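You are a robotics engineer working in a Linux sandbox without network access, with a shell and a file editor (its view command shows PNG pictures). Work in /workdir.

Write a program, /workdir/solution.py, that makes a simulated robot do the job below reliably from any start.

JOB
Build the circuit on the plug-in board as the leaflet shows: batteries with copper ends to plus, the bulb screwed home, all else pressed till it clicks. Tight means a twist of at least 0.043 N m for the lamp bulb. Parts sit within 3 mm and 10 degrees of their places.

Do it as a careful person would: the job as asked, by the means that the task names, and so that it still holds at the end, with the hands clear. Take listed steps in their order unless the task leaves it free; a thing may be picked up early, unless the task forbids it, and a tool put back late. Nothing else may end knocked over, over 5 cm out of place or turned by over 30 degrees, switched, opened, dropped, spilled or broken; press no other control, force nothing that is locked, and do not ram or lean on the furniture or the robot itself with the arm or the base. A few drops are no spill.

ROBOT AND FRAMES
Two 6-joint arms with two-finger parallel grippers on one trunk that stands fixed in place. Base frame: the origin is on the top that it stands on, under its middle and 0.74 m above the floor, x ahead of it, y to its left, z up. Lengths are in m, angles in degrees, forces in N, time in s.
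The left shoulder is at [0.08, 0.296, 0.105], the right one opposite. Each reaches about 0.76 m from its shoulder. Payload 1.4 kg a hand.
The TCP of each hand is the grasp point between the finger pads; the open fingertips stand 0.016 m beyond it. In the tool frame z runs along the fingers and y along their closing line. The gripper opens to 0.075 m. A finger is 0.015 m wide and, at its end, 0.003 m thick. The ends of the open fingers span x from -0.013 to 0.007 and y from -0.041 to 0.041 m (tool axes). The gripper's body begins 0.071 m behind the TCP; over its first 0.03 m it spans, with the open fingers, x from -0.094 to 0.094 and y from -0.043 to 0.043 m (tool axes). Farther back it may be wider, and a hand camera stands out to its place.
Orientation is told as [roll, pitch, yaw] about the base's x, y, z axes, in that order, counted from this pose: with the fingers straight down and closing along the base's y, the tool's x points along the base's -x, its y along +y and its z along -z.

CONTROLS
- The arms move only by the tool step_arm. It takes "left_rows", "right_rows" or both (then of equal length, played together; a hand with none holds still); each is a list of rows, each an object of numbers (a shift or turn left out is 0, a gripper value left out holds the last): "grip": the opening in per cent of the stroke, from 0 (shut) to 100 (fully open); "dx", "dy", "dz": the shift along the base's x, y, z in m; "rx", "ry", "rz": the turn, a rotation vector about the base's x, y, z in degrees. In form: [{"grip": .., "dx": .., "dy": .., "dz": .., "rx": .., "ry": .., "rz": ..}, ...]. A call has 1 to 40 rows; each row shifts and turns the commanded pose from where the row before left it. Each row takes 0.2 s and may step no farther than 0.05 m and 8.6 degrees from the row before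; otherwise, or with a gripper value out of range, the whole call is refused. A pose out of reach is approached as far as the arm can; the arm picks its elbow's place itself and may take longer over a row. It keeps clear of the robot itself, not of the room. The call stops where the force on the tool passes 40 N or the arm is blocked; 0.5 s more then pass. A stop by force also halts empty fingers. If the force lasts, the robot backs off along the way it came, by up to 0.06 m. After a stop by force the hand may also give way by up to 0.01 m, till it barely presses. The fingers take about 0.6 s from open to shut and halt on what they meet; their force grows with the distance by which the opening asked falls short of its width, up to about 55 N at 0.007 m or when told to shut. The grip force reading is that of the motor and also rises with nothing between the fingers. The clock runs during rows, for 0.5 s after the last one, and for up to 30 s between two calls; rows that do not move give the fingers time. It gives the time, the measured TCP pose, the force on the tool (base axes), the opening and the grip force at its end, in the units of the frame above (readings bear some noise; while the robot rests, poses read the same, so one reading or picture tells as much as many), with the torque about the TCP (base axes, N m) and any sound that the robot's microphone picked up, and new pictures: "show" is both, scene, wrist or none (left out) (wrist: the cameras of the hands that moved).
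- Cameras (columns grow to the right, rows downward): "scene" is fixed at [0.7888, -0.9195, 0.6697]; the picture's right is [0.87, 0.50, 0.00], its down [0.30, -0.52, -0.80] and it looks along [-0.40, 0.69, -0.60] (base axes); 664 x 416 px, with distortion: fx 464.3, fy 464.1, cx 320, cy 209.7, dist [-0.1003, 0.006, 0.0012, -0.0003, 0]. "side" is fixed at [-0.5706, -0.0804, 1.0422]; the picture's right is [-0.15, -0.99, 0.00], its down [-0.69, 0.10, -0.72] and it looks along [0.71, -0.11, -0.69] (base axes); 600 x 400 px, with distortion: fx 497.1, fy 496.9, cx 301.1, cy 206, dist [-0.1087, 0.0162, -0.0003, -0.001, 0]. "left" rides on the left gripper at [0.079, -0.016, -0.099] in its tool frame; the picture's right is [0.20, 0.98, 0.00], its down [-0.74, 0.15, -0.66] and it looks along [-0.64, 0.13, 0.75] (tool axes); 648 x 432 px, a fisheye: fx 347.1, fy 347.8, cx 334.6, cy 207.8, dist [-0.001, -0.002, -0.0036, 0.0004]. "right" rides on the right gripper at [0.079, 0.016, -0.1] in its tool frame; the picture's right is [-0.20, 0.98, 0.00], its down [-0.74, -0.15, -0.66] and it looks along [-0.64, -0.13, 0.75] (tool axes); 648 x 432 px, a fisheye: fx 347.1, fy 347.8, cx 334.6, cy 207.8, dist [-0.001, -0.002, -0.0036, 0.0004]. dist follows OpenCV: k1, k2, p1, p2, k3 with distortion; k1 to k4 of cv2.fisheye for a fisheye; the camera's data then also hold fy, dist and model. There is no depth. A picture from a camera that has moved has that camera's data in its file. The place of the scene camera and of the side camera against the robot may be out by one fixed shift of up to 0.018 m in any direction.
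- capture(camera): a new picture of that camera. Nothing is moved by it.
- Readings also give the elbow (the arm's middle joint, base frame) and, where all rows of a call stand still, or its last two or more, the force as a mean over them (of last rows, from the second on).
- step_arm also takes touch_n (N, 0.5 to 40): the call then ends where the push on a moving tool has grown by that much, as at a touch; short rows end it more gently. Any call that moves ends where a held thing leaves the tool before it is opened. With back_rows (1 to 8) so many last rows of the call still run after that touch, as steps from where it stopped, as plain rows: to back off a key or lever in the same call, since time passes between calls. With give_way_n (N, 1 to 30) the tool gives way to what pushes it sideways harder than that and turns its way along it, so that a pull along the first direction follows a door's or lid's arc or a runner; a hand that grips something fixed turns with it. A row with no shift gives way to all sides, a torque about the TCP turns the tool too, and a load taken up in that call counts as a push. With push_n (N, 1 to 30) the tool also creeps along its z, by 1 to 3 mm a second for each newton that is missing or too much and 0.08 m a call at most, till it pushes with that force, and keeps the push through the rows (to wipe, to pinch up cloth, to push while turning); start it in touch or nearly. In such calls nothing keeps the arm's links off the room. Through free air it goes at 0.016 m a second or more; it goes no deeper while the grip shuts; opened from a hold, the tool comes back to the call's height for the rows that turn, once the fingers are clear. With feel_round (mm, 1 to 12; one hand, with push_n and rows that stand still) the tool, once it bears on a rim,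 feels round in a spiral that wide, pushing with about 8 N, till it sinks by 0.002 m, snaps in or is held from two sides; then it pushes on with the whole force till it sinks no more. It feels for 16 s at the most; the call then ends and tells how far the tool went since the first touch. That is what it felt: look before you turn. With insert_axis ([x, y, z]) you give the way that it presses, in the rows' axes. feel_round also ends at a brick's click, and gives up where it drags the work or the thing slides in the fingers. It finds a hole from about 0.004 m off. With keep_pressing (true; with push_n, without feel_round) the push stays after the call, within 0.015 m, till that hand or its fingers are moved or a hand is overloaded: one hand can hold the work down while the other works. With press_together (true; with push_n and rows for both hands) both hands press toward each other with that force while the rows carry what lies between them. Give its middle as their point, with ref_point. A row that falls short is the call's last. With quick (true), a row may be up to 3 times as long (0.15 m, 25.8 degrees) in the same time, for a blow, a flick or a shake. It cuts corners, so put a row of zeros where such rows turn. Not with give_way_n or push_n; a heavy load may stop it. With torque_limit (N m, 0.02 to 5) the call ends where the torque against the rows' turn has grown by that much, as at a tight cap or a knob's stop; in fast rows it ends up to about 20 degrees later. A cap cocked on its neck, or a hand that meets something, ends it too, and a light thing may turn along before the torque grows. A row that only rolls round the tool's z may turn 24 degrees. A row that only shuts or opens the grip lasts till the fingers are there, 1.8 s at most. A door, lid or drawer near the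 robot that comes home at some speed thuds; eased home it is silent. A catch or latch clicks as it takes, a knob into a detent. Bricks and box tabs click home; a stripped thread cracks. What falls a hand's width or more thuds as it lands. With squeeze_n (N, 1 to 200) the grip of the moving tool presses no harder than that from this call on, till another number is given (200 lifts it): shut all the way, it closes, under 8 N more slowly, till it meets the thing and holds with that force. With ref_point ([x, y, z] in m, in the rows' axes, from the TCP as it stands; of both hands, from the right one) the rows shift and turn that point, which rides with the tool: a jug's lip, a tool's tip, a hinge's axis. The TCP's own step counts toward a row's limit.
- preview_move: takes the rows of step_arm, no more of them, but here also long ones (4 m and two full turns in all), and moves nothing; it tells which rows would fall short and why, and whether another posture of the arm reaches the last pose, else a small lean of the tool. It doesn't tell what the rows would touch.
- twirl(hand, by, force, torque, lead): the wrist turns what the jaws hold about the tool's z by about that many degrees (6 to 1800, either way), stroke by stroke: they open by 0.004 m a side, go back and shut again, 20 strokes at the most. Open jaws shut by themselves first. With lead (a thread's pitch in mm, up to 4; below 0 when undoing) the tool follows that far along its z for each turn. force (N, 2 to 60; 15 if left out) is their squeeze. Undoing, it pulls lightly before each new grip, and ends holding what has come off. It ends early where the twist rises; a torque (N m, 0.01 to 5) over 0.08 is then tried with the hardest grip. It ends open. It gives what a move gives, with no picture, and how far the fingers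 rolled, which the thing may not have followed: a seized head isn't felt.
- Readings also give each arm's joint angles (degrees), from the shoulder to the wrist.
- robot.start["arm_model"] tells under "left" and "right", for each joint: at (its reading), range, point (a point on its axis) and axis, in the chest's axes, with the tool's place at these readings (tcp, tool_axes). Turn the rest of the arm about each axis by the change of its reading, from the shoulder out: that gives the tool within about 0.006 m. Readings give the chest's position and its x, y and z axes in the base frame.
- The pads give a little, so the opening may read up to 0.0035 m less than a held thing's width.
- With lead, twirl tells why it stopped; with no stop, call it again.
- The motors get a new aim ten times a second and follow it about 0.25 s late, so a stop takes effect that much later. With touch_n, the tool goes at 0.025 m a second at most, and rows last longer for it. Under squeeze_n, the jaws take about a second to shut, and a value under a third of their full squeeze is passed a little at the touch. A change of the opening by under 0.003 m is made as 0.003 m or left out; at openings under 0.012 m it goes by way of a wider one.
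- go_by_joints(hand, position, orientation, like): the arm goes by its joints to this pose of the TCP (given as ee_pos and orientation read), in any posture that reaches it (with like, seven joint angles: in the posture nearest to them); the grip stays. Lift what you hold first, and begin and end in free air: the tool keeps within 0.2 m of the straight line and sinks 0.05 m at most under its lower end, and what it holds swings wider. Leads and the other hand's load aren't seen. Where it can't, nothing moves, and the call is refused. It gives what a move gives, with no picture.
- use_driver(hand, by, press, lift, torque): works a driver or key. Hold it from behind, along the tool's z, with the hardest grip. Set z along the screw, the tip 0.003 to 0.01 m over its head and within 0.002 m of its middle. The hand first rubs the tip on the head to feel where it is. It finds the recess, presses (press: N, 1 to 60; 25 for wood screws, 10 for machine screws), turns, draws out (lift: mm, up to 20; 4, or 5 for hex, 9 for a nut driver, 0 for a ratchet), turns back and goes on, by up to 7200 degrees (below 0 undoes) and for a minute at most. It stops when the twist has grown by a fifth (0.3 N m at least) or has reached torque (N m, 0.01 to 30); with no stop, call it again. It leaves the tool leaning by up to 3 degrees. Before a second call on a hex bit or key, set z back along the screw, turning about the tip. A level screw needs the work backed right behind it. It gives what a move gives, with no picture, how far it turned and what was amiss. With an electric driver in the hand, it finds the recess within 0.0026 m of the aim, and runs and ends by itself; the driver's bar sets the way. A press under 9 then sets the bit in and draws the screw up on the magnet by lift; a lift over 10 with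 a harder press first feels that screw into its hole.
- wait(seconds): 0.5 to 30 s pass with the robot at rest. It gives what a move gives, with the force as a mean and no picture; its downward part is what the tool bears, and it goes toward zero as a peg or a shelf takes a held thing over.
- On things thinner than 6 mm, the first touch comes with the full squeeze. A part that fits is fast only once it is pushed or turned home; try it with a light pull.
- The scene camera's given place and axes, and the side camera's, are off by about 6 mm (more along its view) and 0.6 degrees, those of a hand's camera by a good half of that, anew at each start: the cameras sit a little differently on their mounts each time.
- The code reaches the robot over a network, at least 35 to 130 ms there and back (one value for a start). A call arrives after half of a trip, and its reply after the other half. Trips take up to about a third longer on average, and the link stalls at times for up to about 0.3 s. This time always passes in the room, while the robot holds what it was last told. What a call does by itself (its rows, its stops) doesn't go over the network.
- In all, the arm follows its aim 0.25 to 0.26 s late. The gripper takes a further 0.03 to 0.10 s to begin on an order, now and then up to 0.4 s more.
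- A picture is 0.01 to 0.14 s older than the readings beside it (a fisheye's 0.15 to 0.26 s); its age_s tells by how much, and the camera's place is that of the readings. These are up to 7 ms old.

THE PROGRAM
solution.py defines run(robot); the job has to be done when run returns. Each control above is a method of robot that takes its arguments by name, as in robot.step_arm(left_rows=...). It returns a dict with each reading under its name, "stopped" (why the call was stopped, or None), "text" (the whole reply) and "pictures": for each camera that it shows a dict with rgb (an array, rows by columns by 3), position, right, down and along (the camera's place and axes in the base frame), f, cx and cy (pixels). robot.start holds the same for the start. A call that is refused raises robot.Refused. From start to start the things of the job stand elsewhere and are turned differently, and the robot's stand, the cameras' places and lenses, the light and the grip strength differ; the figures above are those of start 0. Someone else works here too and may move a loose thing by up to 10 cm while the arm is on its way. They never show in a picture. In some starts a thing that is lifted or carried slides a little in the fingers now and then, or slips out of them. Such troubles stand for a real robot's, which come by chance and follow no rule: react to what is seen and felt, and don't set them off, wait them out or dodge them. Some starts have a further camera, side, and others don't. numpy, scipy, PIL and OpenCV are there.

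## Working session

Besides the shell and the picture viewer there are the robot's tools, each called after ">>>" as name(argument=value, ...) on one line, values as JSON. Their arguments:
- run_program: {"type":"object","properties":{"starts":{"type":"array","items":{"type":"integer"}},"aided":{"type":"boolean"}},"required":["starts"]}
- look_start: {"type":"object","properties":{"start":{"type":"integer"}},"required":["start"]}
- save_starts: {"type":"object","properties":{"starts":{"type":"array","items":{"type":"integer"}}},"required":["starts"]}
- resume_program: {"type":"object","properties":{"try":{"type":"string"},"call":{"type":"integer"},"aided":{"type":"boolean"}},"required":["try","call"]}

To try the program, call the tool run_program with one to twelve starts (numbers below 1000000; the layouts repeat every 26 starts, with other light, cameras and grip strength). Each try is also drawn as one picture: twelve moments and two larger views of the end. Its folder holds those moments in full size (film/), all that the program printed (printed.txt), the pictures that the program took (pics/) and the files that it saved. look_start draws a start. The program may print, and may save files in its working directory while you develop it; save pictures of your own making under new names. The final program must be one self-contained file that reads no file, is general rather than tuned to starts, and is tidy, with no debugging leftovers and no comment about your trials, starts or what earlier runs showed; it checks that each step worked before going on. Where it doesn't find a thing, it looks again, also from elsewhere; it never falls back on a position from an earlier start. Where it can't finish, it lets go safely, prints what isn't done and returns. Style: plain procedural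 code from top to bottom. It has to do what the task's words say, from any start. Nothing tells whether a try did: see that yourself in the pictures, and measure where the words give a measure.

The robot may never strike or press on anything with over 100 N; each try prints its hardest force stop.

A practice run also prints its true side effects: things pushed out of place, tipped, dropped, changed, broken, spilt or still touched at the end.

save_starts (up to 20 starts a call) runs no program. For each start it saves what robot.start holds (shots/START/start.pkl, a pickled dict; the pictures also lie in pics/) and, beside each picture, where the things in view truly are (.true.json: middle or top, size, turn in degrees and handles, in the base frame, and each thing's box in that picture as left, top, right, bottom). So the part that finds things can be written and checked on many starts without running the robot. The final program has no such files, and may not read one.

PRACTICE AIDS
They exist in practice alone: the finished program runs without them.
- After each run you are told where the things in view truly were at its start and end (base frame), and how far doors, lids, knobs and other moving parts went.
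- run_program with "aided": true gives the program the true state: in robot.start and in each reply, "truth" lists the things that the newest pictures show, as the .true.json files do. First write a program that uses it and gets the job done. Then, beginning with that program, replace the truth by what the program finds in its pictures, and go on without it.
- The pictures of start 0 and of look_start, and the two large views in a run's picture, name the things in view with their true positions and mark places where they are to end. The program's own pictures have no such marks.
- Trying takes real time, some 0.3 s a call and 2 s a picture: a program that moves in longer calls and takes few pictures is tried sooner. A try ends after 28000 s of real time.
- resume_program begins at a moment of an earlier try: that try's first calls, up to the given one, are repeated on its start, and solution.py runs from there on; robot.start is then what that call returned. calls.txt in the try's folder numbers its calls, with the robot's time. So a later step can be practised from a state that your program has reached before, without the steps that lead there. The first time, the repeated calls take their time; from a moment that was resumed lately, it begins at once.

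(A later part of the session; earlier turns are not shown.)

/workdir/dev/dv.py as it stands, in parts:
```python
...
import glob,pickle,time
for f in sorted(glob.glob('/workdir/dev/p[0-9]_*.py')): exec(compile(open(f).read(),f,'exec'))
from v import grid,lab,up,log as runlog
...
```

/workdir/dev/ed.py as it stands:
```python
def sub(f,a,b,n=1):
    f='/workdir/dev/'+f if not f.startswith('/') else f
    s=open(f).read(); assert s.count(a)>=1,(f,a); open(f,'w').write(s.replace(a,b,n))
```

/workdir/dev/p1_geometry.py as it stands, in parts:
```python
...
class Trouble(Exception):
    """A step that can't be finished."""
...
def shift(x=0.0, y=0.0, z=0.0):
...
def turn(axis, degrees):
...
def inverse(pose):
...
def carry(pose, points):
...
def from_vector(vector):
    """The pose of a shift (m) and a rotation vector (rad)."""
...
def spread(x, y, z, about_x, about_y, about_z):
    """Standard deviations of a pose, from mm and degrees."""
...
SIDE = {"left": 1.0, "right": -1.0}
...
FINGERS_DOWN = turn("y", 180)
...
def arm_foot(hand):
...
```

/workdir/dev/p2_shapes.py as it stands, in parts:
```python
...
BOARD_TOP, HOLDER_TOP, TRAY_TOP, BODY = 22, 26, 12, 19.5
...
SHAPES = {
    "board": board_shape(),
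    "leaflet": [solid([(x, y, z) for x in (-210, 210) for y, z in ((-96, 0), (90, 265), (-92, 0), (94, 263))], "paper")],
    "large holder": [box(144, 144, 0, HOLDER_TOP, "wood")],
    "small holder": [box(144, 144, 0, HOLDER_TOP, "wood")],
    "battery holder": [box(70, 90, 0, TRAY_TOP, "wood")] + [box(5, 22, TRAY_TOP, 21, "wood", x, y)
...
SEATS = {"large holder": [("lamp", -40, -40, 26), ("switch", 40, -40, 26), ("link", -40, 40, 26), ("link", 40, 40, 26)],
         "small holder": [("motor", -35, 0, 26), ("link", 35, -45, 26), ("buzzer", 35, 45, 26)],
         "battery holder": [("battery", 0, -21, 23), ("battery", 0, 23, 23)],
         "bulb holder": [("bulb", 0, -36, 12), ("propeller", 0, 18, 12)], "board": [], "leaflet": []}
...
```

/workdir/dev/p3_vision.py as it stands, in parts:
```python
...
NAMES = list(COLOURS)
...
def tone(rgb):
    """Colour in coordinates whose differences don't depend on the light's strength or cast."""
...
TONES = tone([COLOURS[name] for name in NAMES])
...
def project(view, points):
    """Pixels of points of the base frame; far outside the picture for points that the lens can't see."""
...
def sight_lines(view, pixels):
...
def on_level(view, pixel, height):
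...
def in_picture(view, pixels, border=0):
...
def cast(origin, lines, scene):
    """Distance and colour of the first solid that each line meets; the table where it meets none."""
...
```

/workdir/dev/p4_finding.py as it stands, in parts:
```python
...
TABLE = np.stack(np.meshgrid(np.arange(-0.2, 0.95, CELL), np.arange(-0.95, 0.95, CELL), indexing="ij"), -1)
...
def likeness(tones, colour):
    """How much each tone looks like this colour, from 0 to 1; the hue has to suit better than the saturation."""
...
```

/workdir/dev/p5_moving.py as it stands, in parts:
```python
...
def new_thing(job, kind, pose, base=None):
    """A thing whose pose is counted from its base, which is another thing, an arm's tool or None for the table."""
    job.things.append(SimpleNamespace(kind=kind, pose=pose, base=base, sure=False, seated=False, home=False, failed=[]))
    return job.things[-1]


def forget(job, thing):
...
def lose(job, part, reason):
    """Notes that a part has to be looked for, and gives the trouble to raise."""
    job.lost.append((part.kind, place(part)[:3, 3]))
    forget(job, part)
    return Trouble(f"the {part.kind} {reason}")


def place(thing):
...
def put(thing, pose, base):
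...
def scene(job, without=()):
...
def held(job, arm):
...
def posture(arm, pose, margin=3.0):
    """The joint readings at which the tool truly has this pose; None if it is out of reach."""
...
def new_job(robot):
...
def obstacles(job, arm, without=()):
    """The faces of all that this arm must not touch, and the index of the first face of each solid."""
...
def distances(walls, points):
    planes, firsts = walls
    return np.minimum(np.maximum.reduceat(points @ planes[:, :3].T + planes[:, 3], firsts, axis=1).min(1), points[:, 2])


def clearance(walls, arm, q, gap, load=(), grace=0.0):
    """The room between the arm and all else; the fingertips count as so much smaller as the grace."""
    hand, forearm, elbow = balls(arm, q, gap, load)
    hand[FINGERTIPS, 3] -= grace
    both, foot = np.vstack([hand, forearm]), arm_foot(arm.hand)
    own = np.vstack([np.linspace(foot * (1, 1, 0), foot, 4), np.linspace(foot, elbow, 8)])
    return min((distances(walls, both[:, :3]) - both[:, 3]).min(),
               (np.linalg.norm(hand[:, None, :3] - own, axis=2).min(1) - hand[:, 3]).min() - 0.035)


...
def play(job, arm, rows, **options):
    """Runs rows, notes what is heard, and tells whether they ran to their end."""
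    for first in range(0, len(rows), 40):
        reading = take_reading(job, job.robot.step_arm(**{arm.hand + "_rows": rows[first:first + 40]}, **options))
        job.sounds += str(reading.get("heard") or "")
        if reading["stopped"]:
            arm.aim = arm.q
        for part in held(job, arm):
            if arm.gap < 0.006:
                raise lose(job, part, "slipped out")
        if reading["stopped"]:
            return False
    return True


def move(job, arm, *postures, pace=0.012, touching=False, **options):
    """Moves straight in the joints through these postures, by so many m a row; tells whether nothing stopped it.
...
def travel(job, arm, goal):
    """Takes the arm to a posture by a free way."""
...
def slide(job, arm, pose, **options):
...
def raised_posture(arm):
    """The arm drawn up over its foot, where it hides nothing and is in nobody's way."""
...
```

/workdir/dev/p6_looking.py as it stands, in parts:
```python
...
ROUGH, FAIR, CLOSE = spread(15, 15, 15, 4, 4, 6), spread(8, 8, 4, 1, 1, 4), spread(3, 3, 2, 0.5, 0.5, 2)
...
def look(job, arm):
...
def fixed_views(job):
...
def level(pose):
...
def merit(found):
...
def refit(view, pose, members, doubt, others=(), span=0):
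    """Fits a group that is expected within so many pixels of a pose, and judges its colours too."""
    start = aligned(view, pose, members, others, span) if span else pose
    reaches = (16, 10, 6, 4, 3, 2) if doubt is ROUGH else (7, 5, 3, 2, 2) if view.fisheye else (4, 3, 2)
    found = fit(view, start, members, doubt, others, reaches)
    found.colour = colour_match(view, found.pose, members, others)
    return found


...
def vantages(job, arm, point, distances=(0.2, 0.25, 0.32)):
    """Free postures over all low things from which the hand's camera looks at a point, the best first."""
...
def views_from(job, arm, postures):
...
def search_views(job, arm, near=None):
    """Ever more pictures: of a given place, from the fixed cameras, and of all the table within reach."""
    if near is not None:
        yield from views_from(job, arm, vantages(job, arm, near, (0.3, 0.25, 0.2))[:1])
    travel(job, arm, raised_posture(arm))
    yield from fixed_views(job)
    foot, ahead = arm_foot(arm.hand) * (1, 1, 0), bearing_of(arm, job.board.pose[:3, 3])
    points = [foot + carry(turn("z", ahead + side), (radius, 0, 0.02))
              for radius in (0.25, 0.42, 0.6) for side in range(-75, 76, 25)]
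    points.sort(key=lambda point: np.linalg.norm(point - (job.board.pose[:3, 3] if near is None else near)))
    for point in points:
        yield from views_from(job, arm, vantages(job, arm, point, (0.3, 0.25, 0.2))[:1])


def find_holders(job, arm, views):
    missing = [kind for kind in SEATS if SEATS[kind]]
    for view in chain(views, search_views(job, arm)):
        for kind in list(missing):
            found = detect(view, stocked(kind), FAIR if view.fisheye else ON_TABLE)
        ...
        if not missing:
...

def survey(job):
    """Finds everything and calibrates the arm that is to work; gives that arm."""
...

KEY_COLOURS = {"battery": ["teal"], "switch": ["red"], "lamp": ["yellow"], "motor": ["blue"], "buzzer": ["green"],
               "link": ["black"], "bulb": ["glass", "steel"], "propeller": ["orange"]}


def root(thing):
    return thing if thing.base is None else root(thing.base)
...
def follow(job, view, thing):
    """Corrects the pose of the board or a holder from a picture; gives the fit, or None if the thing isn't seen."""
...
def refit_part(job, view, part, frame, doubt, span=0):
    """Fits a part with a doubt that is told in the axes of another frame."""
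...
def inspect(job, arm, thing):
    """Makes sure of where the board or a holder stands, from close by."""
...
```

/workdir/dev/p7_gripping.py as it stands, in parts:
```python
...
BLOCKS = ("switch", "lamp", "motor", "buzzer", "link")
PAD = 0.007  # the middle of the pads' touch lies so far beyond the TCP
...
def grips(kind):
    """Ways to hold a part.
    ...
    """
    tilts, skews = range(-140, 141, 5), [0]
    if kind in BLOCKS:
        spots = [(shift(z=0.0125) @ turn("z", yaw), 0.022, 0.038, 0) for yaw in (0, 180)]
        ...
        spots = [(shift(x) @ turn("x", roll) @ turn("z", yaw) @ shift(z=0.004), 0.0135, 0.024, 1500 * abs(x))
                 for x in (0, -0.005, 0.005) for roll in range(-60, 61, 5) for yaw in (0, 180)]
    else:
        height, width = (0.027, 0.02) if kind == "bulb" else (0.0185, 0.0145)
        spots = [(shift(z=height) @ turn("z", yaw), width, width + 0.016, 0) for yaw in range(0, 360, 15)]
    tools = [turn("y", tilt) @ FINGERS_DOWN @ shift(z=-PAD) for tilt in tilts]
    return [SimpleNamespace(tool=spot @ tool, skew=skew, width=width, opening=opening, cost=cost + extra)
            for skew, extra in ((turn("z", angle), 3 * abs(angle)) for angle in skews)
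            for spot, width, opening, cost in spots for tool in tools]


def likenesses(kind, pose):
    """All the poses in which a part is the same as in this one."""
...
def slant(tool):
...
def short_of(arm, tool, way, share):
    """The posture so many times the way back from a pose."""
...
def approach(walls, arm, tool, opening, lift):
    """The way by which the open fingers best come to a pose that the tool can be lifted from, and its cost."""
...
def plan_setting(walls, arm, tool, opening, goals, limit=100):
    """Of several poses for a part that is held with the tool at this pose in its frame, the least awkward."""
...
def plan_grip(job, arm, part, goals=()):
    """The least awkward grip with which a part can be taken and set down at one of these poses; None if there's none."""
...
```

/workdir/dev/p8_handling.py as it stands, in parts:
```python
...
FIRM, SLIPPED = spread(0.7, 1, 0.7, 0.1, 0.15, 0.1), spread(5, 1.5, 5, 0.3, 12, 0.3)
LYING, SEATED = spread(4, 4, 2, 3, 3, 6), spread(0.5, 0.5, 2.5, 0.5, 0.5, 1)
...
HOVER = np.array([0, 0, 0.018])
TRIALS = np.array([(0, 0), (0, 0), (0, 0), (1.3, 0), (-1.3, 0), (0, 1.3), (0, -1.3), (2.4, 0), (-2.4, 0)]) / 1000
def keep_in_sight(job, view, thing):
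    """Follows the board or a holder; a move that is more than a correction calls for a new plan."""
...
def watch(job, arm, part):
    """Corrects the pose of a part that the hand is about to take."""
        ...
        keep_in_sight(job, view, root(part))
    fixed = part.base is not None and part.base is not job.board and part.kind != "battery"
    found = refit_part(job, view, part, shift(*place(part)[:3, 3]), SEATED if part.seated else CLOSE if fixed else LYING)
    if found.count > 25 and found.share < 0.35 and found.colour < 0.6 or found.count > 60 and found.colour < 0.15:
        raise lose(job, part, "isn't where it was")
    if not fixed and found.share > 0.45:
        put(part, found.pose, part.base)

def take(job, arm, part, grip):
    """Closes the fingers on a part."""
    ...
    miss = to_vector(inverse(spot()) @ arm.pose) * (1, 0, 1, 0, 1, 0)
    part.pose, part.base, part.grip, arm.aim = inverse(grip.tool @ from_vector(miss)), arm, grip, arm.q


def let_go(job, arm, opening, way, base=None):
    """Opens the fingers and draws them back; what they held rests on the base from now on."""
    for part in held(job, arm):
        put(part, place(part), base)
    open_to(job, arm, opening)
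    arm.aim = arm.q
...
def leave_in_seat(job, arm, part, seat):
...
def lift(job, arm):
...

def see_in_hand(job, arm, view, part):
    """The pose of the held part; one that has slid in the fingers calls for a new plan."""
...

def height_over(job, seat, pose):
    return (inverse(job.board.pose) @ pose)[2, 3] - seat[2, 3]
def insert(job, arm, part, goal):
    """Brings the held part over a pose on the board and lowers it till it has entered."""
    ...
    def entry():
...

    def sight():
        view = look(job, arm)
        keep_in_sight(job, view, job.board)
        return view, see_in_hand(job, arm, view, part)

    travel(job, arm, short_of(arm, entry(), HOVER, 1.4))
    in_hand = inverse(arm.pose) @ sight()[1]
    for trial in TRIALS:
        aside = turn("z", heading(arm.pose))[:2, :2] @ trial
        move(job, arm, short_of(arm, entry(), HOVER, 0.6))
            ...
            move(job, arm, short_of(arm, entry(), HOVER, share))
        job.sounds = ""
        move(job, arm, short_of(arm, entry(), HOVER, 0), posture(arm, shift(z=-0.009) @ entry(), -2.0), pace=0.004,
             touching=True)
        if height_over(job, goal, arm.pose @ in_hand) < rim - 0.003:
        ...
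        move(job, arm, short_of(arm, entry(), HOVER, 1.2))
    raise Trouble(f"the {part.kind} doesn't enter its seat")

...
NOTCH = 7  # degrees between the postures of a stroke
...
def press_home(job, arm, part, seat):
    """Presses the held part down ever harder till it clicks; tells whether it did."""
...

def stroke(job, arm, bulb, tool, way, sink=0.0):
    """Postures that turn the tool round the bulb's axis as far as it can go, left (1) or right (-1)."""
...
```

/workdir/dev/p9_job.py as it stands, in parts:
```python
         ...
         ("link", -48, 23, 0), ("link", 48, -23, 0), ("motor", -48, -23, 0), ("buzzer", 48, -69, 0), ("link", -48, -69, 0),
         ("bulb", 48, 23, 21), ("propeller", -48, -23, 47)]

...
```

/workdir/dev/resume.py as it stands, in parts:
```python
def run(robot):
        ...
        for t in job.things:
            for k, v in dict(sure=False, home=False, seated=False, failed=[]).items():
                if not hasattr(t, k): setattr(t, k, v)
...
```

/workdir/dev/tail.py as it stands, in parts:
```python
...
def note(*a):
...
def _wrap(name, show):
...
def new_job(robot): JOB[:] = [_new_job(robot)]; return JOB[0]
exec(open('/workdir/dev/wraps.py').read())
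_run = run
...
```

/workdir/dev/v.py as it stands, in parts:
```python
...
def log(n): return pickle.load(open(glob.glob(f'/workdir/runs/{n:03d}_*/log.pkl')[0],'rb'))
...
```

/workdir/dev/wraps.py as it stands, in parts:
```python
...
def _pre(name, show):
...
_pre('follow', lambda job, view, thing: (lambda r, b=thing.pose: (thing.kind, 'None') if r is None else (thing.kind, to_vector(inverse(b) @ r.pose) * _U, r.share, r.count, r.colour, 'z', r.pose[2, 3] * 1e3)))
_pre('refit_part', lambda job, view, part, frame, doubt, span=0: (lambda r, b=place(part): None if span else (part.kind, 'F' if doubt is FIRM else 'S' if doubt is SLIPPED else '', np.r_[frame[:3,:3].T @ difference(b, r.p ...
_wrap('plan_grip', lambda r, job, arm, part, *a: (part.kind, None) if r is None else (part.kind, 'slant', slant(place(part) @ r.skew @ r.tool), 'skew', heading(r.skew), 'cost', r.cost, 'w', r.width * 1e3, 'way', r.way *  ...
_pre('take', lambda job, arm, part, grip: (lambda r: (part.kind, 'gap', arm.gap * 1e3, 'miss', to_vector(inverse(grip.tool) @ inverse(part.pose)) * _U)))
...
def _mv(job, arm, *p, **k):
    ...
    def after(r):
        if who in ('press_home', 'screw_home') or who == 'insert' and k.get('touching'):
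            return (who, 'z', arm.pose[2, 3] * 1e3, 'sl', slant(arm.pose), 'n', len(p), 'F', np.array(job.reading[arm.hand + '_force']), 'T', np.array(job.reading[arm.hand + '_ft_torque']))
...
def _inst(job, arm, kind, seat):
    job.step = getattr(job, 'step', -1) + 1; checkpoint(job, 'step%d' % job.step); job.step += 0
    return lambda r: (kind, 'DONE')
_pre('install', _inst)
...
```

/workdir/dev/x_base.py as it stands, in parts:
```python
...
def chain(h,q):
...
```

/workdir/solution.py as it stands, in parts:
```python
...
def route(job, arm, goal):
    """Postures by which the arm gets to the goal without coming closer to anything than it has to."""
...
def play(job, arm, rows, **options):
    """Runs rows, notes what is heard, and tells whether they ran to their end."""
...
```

View /workdir/v/a.jpg

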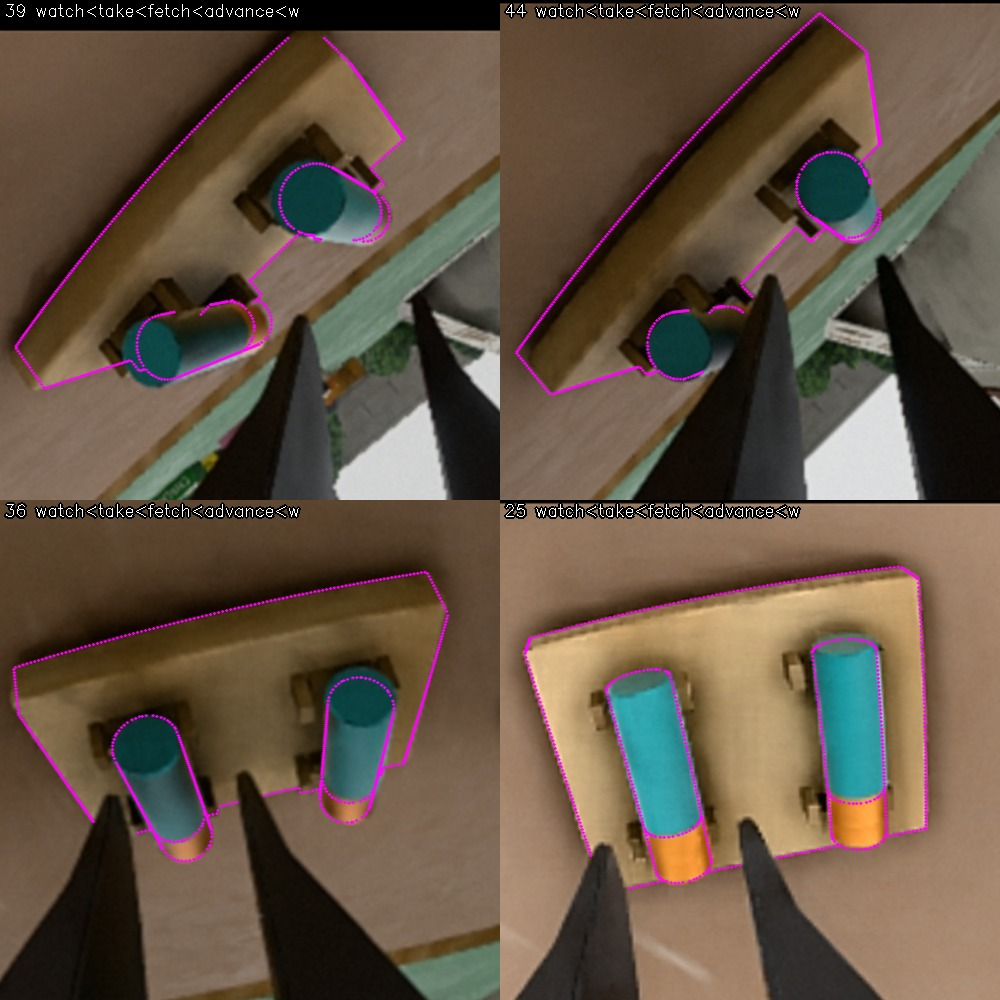

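```bash
cd /workdir/dev; cp -r /workdir/dev /workdir/dev_bak_ctx8a; python - <<'EOF'
from ed import sub
# ---- p5
sub('p5_moving.py','''    job.things.append(SimpleNamespace(kind=kind, pose=pose, base=base, sure=False, seated=False, home=False, failed=[]))
''','''    job.things.append(SimpleNamespace(kind=kind, pose=pose, base=base, origin=(pose, base), sure=False, seated=False,
                                      home=False, presses=0, failed=[]))
''')
sub('p5_moving.py','''    job.lost.append((part.kind, place(part)[:3, 3]))
    forget(job, part)
''','''    put(part, place(part), None)
    part.seated = part.home = False
    forget(job, part)
    job.lost.append(part)
''')
sub('p5_moving.py','''    planes, firsts = walls
    return np.minimum(np.maximum.reduceat(points @ planes[:, :3].T + planes[:, 3], firsts, axis=1).min(1), points[:, 2])
''','''    planes, firsts = walls
    return np.maximum.reduceat(points @ planes[:, :3].T + planes[:, 3], firsts, axis=1).min(1)
''')
sub('p5_moving.py','''min((distances(walls, both[:, :3]) - both[:, 3]).min(),''','''min((np.minimum(distances(walls, both[:, :3]), both[:, 2]) - both[:, 3]).min(),''')
sub('p5_moving.py','''            if arm.gap < 0.006:
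''','''            if arm.gap < 0.006 or "left the tool" in str(reading["stopped"]):
''')
# ---- p6
sub('p6_looking.py','if doubt is ROUGH else','if doubt[5] > 0.1 and doubt[0] > 0.01 else')
sub('p6_looking.py','    yield from fixed_views(job)\n    foot','    yield from list(fixed_views(job))\n    foot')
sub('p6_looking.py','''    missing = [kind for kind in SEATS if SEATS[kind]]
    for view in chain(views, search_views(job, arm)):
''','''    missing = [kind for kind in SEATS if SEATS[kind] and all(thing.kind != kind for thing in job.things)]
    for view in chain(views, search_views(job, arm)) if missing else ():
''')
sub('p6_looking.py','''KEY_COLOURS = {"battery": ["teal"], "switch": ["red"], "lamp": ["yellow"], "motor": ["blue"], "buzzer": ["green"],
               "link": ["black"], "bulb": ["glass", "steel"], "propeller": ["orange"]}


''','')
# ---- p7
sub('p7_gripping.py','''    tilts, skews = range(-140, 141, 5), [0]
''','''    tilts, skews, pad = range(-140, 141, 5), [0], shift(z=-PAD)
''')
sub('p7_gripping.py','''                 for x in (0, -0.005, 0.005) for roll in range(-60, 61, 5) for yaw in (0, 180)]
    else:
        height, width = (0.027, 0.02) if kind == "bulb" else (0.0185, 0.0145)
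        spots = [(shift(z=height) @ turn("z", yaw), width, width + 0.016, 0) for yaw in range(0, 360, 15)]
    tools = [turn("y", tilt) @ FINGERS_DOWN @ shift(z=-PAD) for tilt in tilts]
''','''                 for x in (0, -0.005, 0.005) for roll in range(-60, 61, 5) for yaw in (0, 180)]
        spots += [(shift(z=0.003) @ turn("z", yaw), 0.0486, 0.062, 25) for yaw in (90, 270)]
    elif kind == "bulb":
        pad = shift(0.003, 0, -0.004)
        spots = [(shift(z=0.0253) @ turn("z", yaw), 0.02, 0.036, 0) for yaw in range(0, 360, 15)]
    else:
        tilts = range(-80, 81, 5)
        spots = [(shift(z=0.0185) @ turn("z", yaw), 0.0145, 0.03, 0) for yaw in range(0, 360, 15)]
    tools = [turn("y", tilt) @ FINGERS_DOWN @ pad for tilt in tilts]
''')
# ---- p8
sub('p8_handling.py','''    fixed = part.base is not None and part.base is not job.board and part.kind != "battery"
    found = refit_part(job, view, part, shift(*place(part)[:3, 3]), SEATED if part.seated else CLOSE if fixed else LYING)
''','''    doubt = SEATED if part.seated else LYING if part.base is None else CLOSE
    found = refit_part(job, view, part, shift(*place(part)[:3, 3]), doubt)
''')
sub('p8_handling.py','''    if not fixed and found.share > 0.45:
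''','''    if (doubt is not CLOSE or part.kind == "battery") and found.share > 0.38:
''')
s=open('p8_handling.py').read()
a=s.index('def see_in_hand'); b=s.index('def height_over')
s=s[:a]+'''def see_in_hand(job, arm, view, part, wary):
    """The pose of the held part; one that has slid in the fingers calls for a new plan."""
    def support(found):
        return found.share ** 2 * found.count

    pad, known = arm.pose @ shift(z=PAD), part.pose
    firm = slipped = refit_part(job, view, part, pad, FIRM)
    for angle, span in product((0, -15, 15, -30, 30, -45, 45), (0, 30)) if firm.share < 0.45 or wary else ():
        part.pose = shift(z=PAD) @ turn("y", angle) @ shift(z=-PAD) @ known
        slipped = max(slipped, refit_part(job, view, part, pad, SLIPPED, span), key=support)
    part.pose = known
    if slipped.share > 0.45 and support(slipped) > (1.4 if wary else 2) * support(firm) + 5:
        put(part, slipped.pose, arm)
        raise Trouble(f"the {part.kind} has slid in the fingers")
    if firm.count > 25 and firm.share < 0.25 and firm.colour < 0.5:
        part.askew = True
        raise Trouble(f"the {part.kind} isn't held as it should be")
    return firm.pose


'''+s[b:]
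a=s.index('def stroke(')
s=s[:a]+'''def stroke(job, arm, bulb, tool, sink=0.0):
    """Postures that turn the tool clockwise round the seated bulb as far as it can go."""
    walls, postures = obstacles(job, arm, [bulb]), []
    axis = job.board.pose @ shift(*carry(inverse(job.board.pose) @ place(bulb), (0, 0, 0.025)))
    for angle in range(0, 240, NOTCH):
        q = posture(arm, axis @ turn("z", -angle) @ shift(z=-sink * (1 + angle / 800)) @ inverse(axis) @ tool, 0.0)
        if q is None or angle and (abs(q - postures[-1]).max() > 15 or clearance(walls, arm, q, bulb.grip.opening) < 0.002):
            break
        postures.append(q)
    return postures


def turning_grip(job, arm, bulb):
    """The upright grip on the seated bulb from which the longest stroke can be made."""
    walls, plans = obstacles(job, arm, [bulb]), []
    for grip in grips("bulb"):
        tool = place(bulb) @ grip.tool
        if slant(tool) < 3 and (taking := approach(walls, arm, tool, grip.opening, 0.012)):
            grip.way, grip.cost = taking.way, -len(stroke(job, arm, bulb, tool))
            plans.append(grip)
    if not plans:
        raise Trouble("the bulb can't be gripped from above")
    return min(plans, key=lambda grip: grip.cost)


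def twist(job, arm, bulb, leg):
    """Makes a stroke, so many notches at a time; gives the angle and whether the pads began to wander on the glass."""
    postures, middle = stroke(job, arm, bulb, arm.pose, 0.003), (0, 0, 0.025)
    start = carry(place(bulb), middle)
    for done in range(0, len(postures), leg):
        move(job, arm, *postures[done:done + leg], touching=True)
        if abs((carry(place(bulb), middle) - start) @ level(arm.pose)[:3, 0]) > 0.004:
            return NOTCH * done, True
    return NOTCH * len(postures), False


def screw_home(job, arm, bulb, seat):
    """Screws the held bulb in, stroke by stroke, till it sinks no more and the pads slip on it; tells whether it did."""
    record, turned, slips = [], 0, 0
    for _ in range(16):
        height = height_over(job, seat, place(bulb))
        low = bool(record) and height < 0.0012
        stays = any(turned - angle > 350 and before - height < 0.0007 for angle, before in record[1:])
        record.append((turned, height))
        angle, slipped = twist(job, arm, bulb, 2 if height < 0.0022 else 12)
        turned, slips = turned + angle, slips + (low and slipped)
        if low and (stays or slips >= 2):
            return True
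        leave_in_seat(job, arm, bulb, seat)
        take(job, arm, bulb, turning_grip(job, arm, bulb))
    return False
'''
open('p8_handling.py','w').write(s)
sub('p8_handling.py','''    def sight():
        view = look(job, arm)
        keep_in_sight(job, view, job.board)
        return view, see_in_hand(job, arm, view, part)
''','''    def sight(wary=False):
        view = look(job, arm)
        keep_in_sight(job, view, job.board)
        return view, see_in_hand(job, arm, view, part, wary)
''')
sub('p8_handling.py','''    for trial in TRIALS:
''','''    for misses, trial in enumerate(TRIALS):
''')
sub('p8_handling.py','''        in_hand = inverse(arm.pose) @ sight()[1]
        for share''','''        in_hand = inverse(arm.pose) @ sight(misses == 7)[1]
        for share''')
sub('p8_handling.py','''    raise Trouble(f"the {part.kind} doesn't enter its seat")''','''    part.askew = True
    raise Trouble(f"the {part.kind} doesn't enter its seat")''')
sub('p8_handling.py','''    part.pose, part.base, part.grip, arm.aim = inverse(grip.tool @ from_vector(miss)), arm, grip, arm.q
''','''    part.pose, part.base, part.grip, part.askew = inverse(grip.tool @ from_vector(miss)), arm, grip, False
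    arm.aim = arm.q
''')
sub('p8_handling.py','''def let_go(job, arm, opening, way, base=None):
    """Opens the fingers and draws them back; what they held rests on the base from now on."""
    for part in held(job, arm):
        put(part, place(part), base)
''','''def let_go(job, arm, opening, way):
    """Opens the fingers and draws them back."""
    for part in held(job, arm):
        put(part, place(part), None)
''')
EOF
mv p9_job.py p9b_job.py; cat > p9a_strays.py <<'EOF'


# ---------------------------------------------------------------- parts that have gone astray

ASTRAY = spread(12, 12, 3, 12, 12, 20)
ROLLS = {"battery": [0], "bulb": [0, 77], "propeller": [0, 30, 130, 180], **dict.fromkeys(BLOCKS, [0, 55, 90, 135, 180])}


def corners_of(kind, pose):
    return carry(pose, np.vstack([part.corners for part in SHAPES[kind]]))


def resting(kind, attitude, spot):
    """The pose in which a part that is turned like this rests on a spot."""
    corners = corners_of(kind, attitude)
    return shift(*spot - np.r_[(corners.min(0) + corners.max(0))[:2] / 2, corners[:, 2].min()]) @ attitude


def ground_under(job, point):
    top = np.array([point[0], point[1], 0.1])
    return max(0.0, 0.1 - cast(top, np.array([[0.0, 0, -1]]), scene(job))[0][0])


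def patches(job, arm, view, kind, near):
    """Spots where the picture shows a part's colour that no known thing accounts for, the likeliest first."""
    colour, eye = SHAPES[kind][0].colour, view.pose[:3, 3]
    pixels = np.stack(np.meshgrid(*(np.arange(side) for side in view.size)), -1)[::2, ::2]
    lines = sight_lines(view, pixels)
    distance, seen = cast(eye, lines, [*scene(job), *view.hand])
    distance = np.minimum(distance, eye[2] / np.maximum(-lines[:, 2], 1e-3))
    reachable = np.linalg.norm((eye + lines * distance[:, None] - arm_foot(arm.hand))[:, :2], axis=1) < 0.82
    alike = (likeness(TONES, colour) > 0.05) & ~np.isin(NAMES, ("table", "wood", "white")) | (np.array(NAMES) == "hand")
    known = cv2.dilate(np.uint8(alike[seen] | ~reachable).reshape(pixels.shape[:2]), np.ones((5, 5), np.uint8))
    odd = np.linalg.norm(view.tone - tone(cv2.medianBlur(np.uint8(view.rgb), 151 if view.fisheye else 41)), axis=2) > 0.025
    mask = np.uint8((odd & (likeness(view.tone, colour) > 0.1))[::2, ::2] & (known == 0))
    mask = cv2.morphologyEx(mask, cv2.MORPH_OPEN, np.ones((3, 3) if view.fisheye else (2, 2), np.uint8))
    _, _, statistics, middles = cv2.connectedComponentsWithStats(mask)
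    usual, spots = np.prod(np.sort(np.ptp(SHAPES[kind][0].corners, axis=0))[1:]), []
    for area, middle in zip(statistics[1:, cv2.CC_STAT_AREA], middles[1:]):
        ground = ground_under(job, on_level(view, 2 * middle, 0.03))
        point = on_level(view, 2 * middle, ground + 0.01)
        size = np.log(area * (2 * np.linalg.norm(point - eye) / view.focal[0]) ** 2 / usual)
        if -2 < size < 1.6:
            spots.append((abs(size) + 4 * np.linalg.norm((point - near)[:2]), point - (0, 0, 0.01)))
    return [spot for _, spot in sorted(spots, key=lambda pair: pair[0])]


def identify(job, view, part, spot, seat):
    """Fits a part to a spot in all the ways it may lie, and in its holder or seat; tells whether it is there."""
    attitudes = [turn("x", roll) for roll in ROLLS[part.kind]] + [turn("y", 90)] * (part.kind in BLOCKS)
    guesses = [(resting(part.kind, turn("z", yaw) @ attitude, spot), None, ASTRAY)
               for attitude in attitudes for yaw in range(0, 360, 30)]
    guesses += [(shift(z=0.003) @ seat @ turn("z", yaw), job.board, SEATED)
                for yaw in (range(0, 120, 10) if part.kind == "propeller" else [0])]
    fits = []
    for part.pose, part.base, doubt in guesses + [(*part.origin, CLOSE)]:
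        if np.linalg.norm((place(part)[:3, 3] - spot)[:2]) < 0.04:
            found = refit_part(job, view, part, shift(*corners_of(part.kind, place(part)).mean(0)), doubt)
            fits.append((merit(found) * (1 if part.base is None else 1.15), found, part.base))
    _, found, base = max(fits, key=lambda entry: entry[0])
    if found.count < 30 or found.share < 0.55 or found.colour < 0.55:
        return False
    put(part, found.pose, base)
    part.seated = base is job.board
    return True


def find_part(job, arm, part, seat):
    near, visited = place(part)[:3, 3] * (1, 1, 0) + (0, 0, 0.02), []
    for view in search_views(job, arm, near):
        for spot in patches(job, arm, view, part.kind, near)[:4]:
            if any(np.linalg.norm(spot - other) < 0.015 for other in visited):
                continue
            visited.append(spot)
            for close in views_from(job, arm, vantages(job, arm, spot, (0.18, 0.24, 0.3))[:1]):
                if in_picture(close, project(close, job.board.pose[:3, 3]), 60):
                    follow(job, close, job.board)
                for point in patches(job, arm, close, part.kind, spot)[:2]:
                    if identify(job, close, part, point, seat):
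                        job.things.append(part)
                        return
    put(part, shift(*near), None)
    raise Trouble(f"the {part.kind} can't be found")


def free_spot(job, arm):
    """A bare spot between the things and the robot, where the table is sure to be."""
    corners = [corners_of(thing.kind, place(thing))[:, :2] for thing in job.things if thing.kind in SEATS]
    hull = ConvexHull(np.vstack(corners + [arm_foot(hand)[:2] for hand in SIDE])).equations
    points = np.pad(TABLE[::3, ::3].reshape(-1, 2), ((0, 0), (0, 1)))
    room = np.minimum(distances(obstacles(job, arm), points + (0, 0, 0.005)), 0.02 - (points[:, :2] @ hull[:, :2].T + hull[:, 2]).max(1))
    radius = np.linalg.norm((points - arm_foot(arm.hand))[:, :2], axis=1)
    return points[(np.minimum(room, 0.09) - 0.3 * np.maximum(abs(radius - 0.34) - 0.06, 0)).argmax()]


def set_down(job, arm, part, goals=()):
    """Lays the held part on the table in one of these poses, or else turned as little as may be."""
    spot, attitude = free_spot(job, arm), shift(*-place(part)[:3, 3]) @ place(part)
    anyhow = [resting(part.kind, turn("z", yaw) @ turn("y", lean) @ attitude, spot)
              for yaw in range(0, 360, 20) for lean in (0, -30, 30)]
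    walls, tool = obstacles(job, arm), inverse(part.pose)
    setting = plan_setting(walls, arm, tool, part.grip.opening, goals, 200) or plan_setting(walls, arm, tool, part.grip.opening, anyhow, 200)
    if setting is None:
        raise Trouble(f"there is no place for the {part.kind}")
    travel(job, arm, short_of(arm, setting.goal @ tool, HOVER, 1.8))
    move(job, arm, short_of(arm, setting.goal @ tool, HOVER, 0.6))
    slide(job, arm, shift(z=-0.002) @ setting.goal @ tool, pace=0.004)
    let_go(job, arm, part.grip.opening, setting.way)
    lose(job, part, "has been laid down")


def turn_over(job, arm, part, goals):
    """Lays a part that can't be taken straight to its seat on a free spot, in a pose that is closer to that."""
    spot, pose, base = free_spot(job, arm), part.pose, part.base
    roll = {"battery": 0, "bulb": 77, "propeller": 0}.get(part.kind, 90)
    stations, handy = [resting(part.kind, turn("z", yaw) @ turn("x", roll), spot) for yaw in range(0, 360, 20)], []
    for part.pose, part.base in product(stations, [None]):
        handy += [part.pose] if plan_grip(job, arm, part, goals) else []
    part.pose, part.base = pose, base
    for choices in (handy, stations):
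        choices = [pose for station in choices for pose in likenesses(part.kind, station)]
        if choices and (grip := plan_grip(job, arm, part, choices)):
            take(job, arm, part, grip)
            lift(job, arm)
            return set_down(job, arm, part, choices)
    raise Trouble(f"the {part.kind} can't be gripped")
EOF
cat > p9b_job.py <<'EOF'


# ---------------------------------------------------------------- the job

# The leaflet's steps, each with the part's place on the board and its height over the board's top when home (mm).
STEPS = [("battery", -12, 69, 11.4), ("battery", -74, 69, 11.4), ("switch", 68, 69, 0), ("lamp", 48, 23, 0),
         ("link", -48, 23, 0), ("link", 48, -23, 0), ("motor", -48, -23, 0), ("buzzer", 48, -69, 0), ("link", -48, -69, 0),
         ("bulb", 48, 23, 21), ("propeller", -48, -23, 47)]


def fetch(job, arm, kind, seat):
    """Takes a part of this kind: one that is seated or astray before those in the holders; None if it needs turning."""
    find_holders(job, arm, [])
    parts = [thing for thing in job.things if thing.kind == kind and not thing.home]
    parts = [part for part in parts if part.seated] or [part for part in parts if part.base is None] or parts
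    if not parts:
        raise Trouble(f"there is no {kind}")
    for stand in [root(part) for part in parts]:
        if not stand.sure and stand.kind in SEATS:
            inspect(job, arm, stand)
    goals = likenesses(kind, job.board.pose @ seat)
    for arm.slack in (0.0, 0.004, 0.009) if parts[0].base else (0.0,):
        plans = [(grip, part) for part in parts if (grip := plan_grip(job, arm, part, goals))]
        if plans:
            grip, part = min(plans, key=lambda plan: plan[0].cost)
            take(job, arm, part, grip)
            if not part.seated:
                lift(job, arm)
            return part
    return turn_over(job, arm, parts[0], goals)


def advance(job, arm, kind, seat):
    """Takes a part as far toward its seat as one grip allows; tells whether it is home."""
    part = held(job, arm)[0] if held(job, arm) else fetch(job, arm, kind, seat)
    if part is None:
        return False
    regripped, arm.slack = part.seated, 0.0
    if not part.seated:
        if not job.board.sure:
            inspect(job, arm, job.board)
        goals = likenesses(kind, job.board.pose @ seat)
        setting = plan_setting(obstacles(job, arm), arm, inverse(part.pose), part.grip.opening, goals, 200)
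        if setting is None or part.askew:
            set_down(job, arm, part)
            return False
        part.grip.way = setting.way
        insert(job, arm, part, inverse(job.board.pose) @ setting.goal)
    if kind == "bulb":
        part.home = screw_home(job, arm, part, seat)
    elif slant(arm.pose) < 14 or regripped:
        part.home = press_home(job, arm, part, seat)
        part.presses += 1
    else:
        slide(job, arm, arm.pose)
    leave_in_seat(job, arm, part, seat)
    watch(job, arm, part)
    part.home |= part.presses > 3 and height_over(job, seat, place(part)) < 0.0012
    return part.home


def install(job, arm, kind, seat):
    """Gets a part home, whatever happens on the way; tells whether that worked."""
    for _ in range(14):
        try:
            while job.lost:
                find_part(job, arm, job.lost[0], seat)
                job.lost.pop(0)
            if advance(job, arm, kind, seat):
                return True
        except (Trouble, job.robot.Refused) as trouble:
            print(f"{trouble}; trying again")
    return False


def run(robot):
    job = new_job(robot)
    arm = survey(job)
    job.board.sure = True
    for kind, x, y, z in STEPS:
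        if not install(job, arm, kind, shift(x / 1000, y / 1000, (BOARD_TOP + z) / 1000)):
            print("not done", kind)
            break
    travel(job, arm, raised_posture(arm))
EOF
sed -i 's/p\[0-9\]_\*\.py/p[0-9]*_*.py/g' build.sh dv.py; grep -n "p\[0" *.py *.sh | head; ./build.sh dev
```

```text
dv.py:3:for f in sorted(glob.glob('/workdir/dev/p[0-9]*_*.py')): exec(compile(open(f).read(),f,'exec'))
dv.py:101:        body=abs(pp[0])>23 or (abs(pp[1])>9.5 and pp[2]<20.01 and NAMES[c]==shape[0].colour)
e10.py:112:        T = lambda z: shift(p[0], p[1], z) @ turn('z', bearing_of(arm, p)) @ turn('y', -tilt) @ FINGERS_DOWN @ turn('z', roll)
t28.py:9:        T = lambda z: shift(p[0], p[1], z) @ turn('z', bearing_of(arm, p)) @ turn('y', -tilt) @ FINGERS_DOWN @ turn('z', roll)
build.sh:5: final) cat p[0-9]*_*.py > ../solution.py;;
build.sh:6: dev) cat p[0-9]*_*.py tail.py > ../solution.py;;
build.sh:7: *) cat p[0-9]*_*.py $1 tail.py > ../solution.py;;
1722 ../solution.py
```

```bash
cd /workdir/dev; python - <<'EOF'
from ed import sub
sub('p8_handling.py','''        low = bool(record) and height < 0.0012
''','''        low = bool(record) and height < 0.002
''')
sub('p8_handling.py','slips + (low and slipped)','slips + (slipped and height < 0.001)')
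sub('p9b_job.py','''    for _ in range(14):
        try:''','''    job.sounds = ""
    for _ in range(14):
        try:''')
sub('resume.py','seated=False, failed=[])','seated=False, presses=0, origin=(t.pose, t.base), failed=[])')
sub('wraps.py',"    return lambda r: (kind, 'DONE')","    return lambda r: (kind, 'DONE' if r else 'FAILED')")
sub('wraps.py',"        if who in ('press_home', 'screw_home') or","        if who in ('press_home',) or")
open('wraps.py','a').write('''_pre('twist', lambda job, arm, bulb, leg: (lambda r, h=(inverse(job.board.pose) @ place(bulb))[2, 3] - .043: ('h', h * 1e3, leg, r, 'Tz', job.reading[arm.hand + '_ft_torque'][2])))
_wrap('patches', lambda r, job, arm, view, kind, near: (kind, 'wrist' if view.fisheye else 'fixed', len(r), *[np.round(p * 1e3) for p in r[:4]]))
_wrap('identify', lambda r, job, view, part, spot, seat: (part.kind, r, place(part)[:3, 3] * 1e3, 'tilt', np.degrees(np.arccos(np.clip(place(part)[2, 2], -1, 1))), getattr(part.base, 'kind', None)))
_wrap('set_down', lambda r, job, arm, part, *a: (part.kind, place(part)[:3, 3] * 1e3))
''')
s=open('wraps.py').read()
s=s.replace("lambda r, b=place(part): None if span else","lambda r, b=place(part): None if span or doubt is ASTRAY or doubt is SLIPPED else")
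s=s.replace("_wrap('plan_grip', lambda r, job, arm, part, *a: (part.kind, None) if r is None else","_wrap('plan_grip', lambda r, job, arm, part, *a: None if r is None else")
open('wraps.py','w').write(s)
EOF
cat > drop.py <<'EOF'


DROP = eval(open('/workdir/dev/drop.txt').read())
_travel = travel
def travel(job, arm, goal):
    if held(job, arm) and DROP.get(job.step) and goal is not None:
        modes = DROP[job.step]; mode = modes.pop(0); path = route(job, arm, goal)
        if mode == 'mid': move(job, arm, (arm.q + path[0]) / 2 if len(path) == 1 else path[0], pace=0.04)
        if mode == 'hover': move(job, arm, *path, pace=0.04)
        note('DROP', mode, arm.pose[:3, 3] * 1e3)
        job.robot.step_arm(**{arm.hand + '_rows': [{'grip': 60}, {}]})
        play(job, arm, [{'dz': 0.01}, {'grip': 0}])
    _travel(job, arm, goal)
EOF
cat > build2.sh <<'EOF'
#!/bin/bash
cd /workdir/dev; cat p[0-9]*_*.py resume.py drop.py tail.py > ../solution.py; python -m py_compile ../solution.py
EOF
chmod +x build2.sh; grep checkpoint ../runs/024_start118/notes.txt | tr '\n' ' '; grep checkpoint ../runs/024_start101/notes.txt | tr '\n' ' '
echo "024_start118/cp_step0.pkl 4" > resume.txt; echo "{0:['mid'],1:['hover'],2:['lift'],3:['mid'],4:['hover']}" > drop.txt; ./build2.sh
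```

```text
20 t39 checkpoint step0 41 t72 checkpoint step1 61 t99 checkpoint step2 90 t134 checkpoint step3 109 t156 checkpoint step4 137 t191 checkpoint step5 165 t227 checkpoint step6 210 t280 checkpoint step7 230 t309 checkpoint step8 257 t345 checkpoint step9 325 t503 checkpoint step10 29 t56 checkpoint step0 62 t96 checkpoint step1 91 t131 checkpoint step2 125 t170 checkpoint step3 145 t192 checkpoint step4 174 t230 checkpoint step5 208 t265 checkpoint step6 235 t302 checkpoint step7 262 t338 checkpoint step8 292 t373 checkpoint step9 384 t574 checkpoint step10 
```

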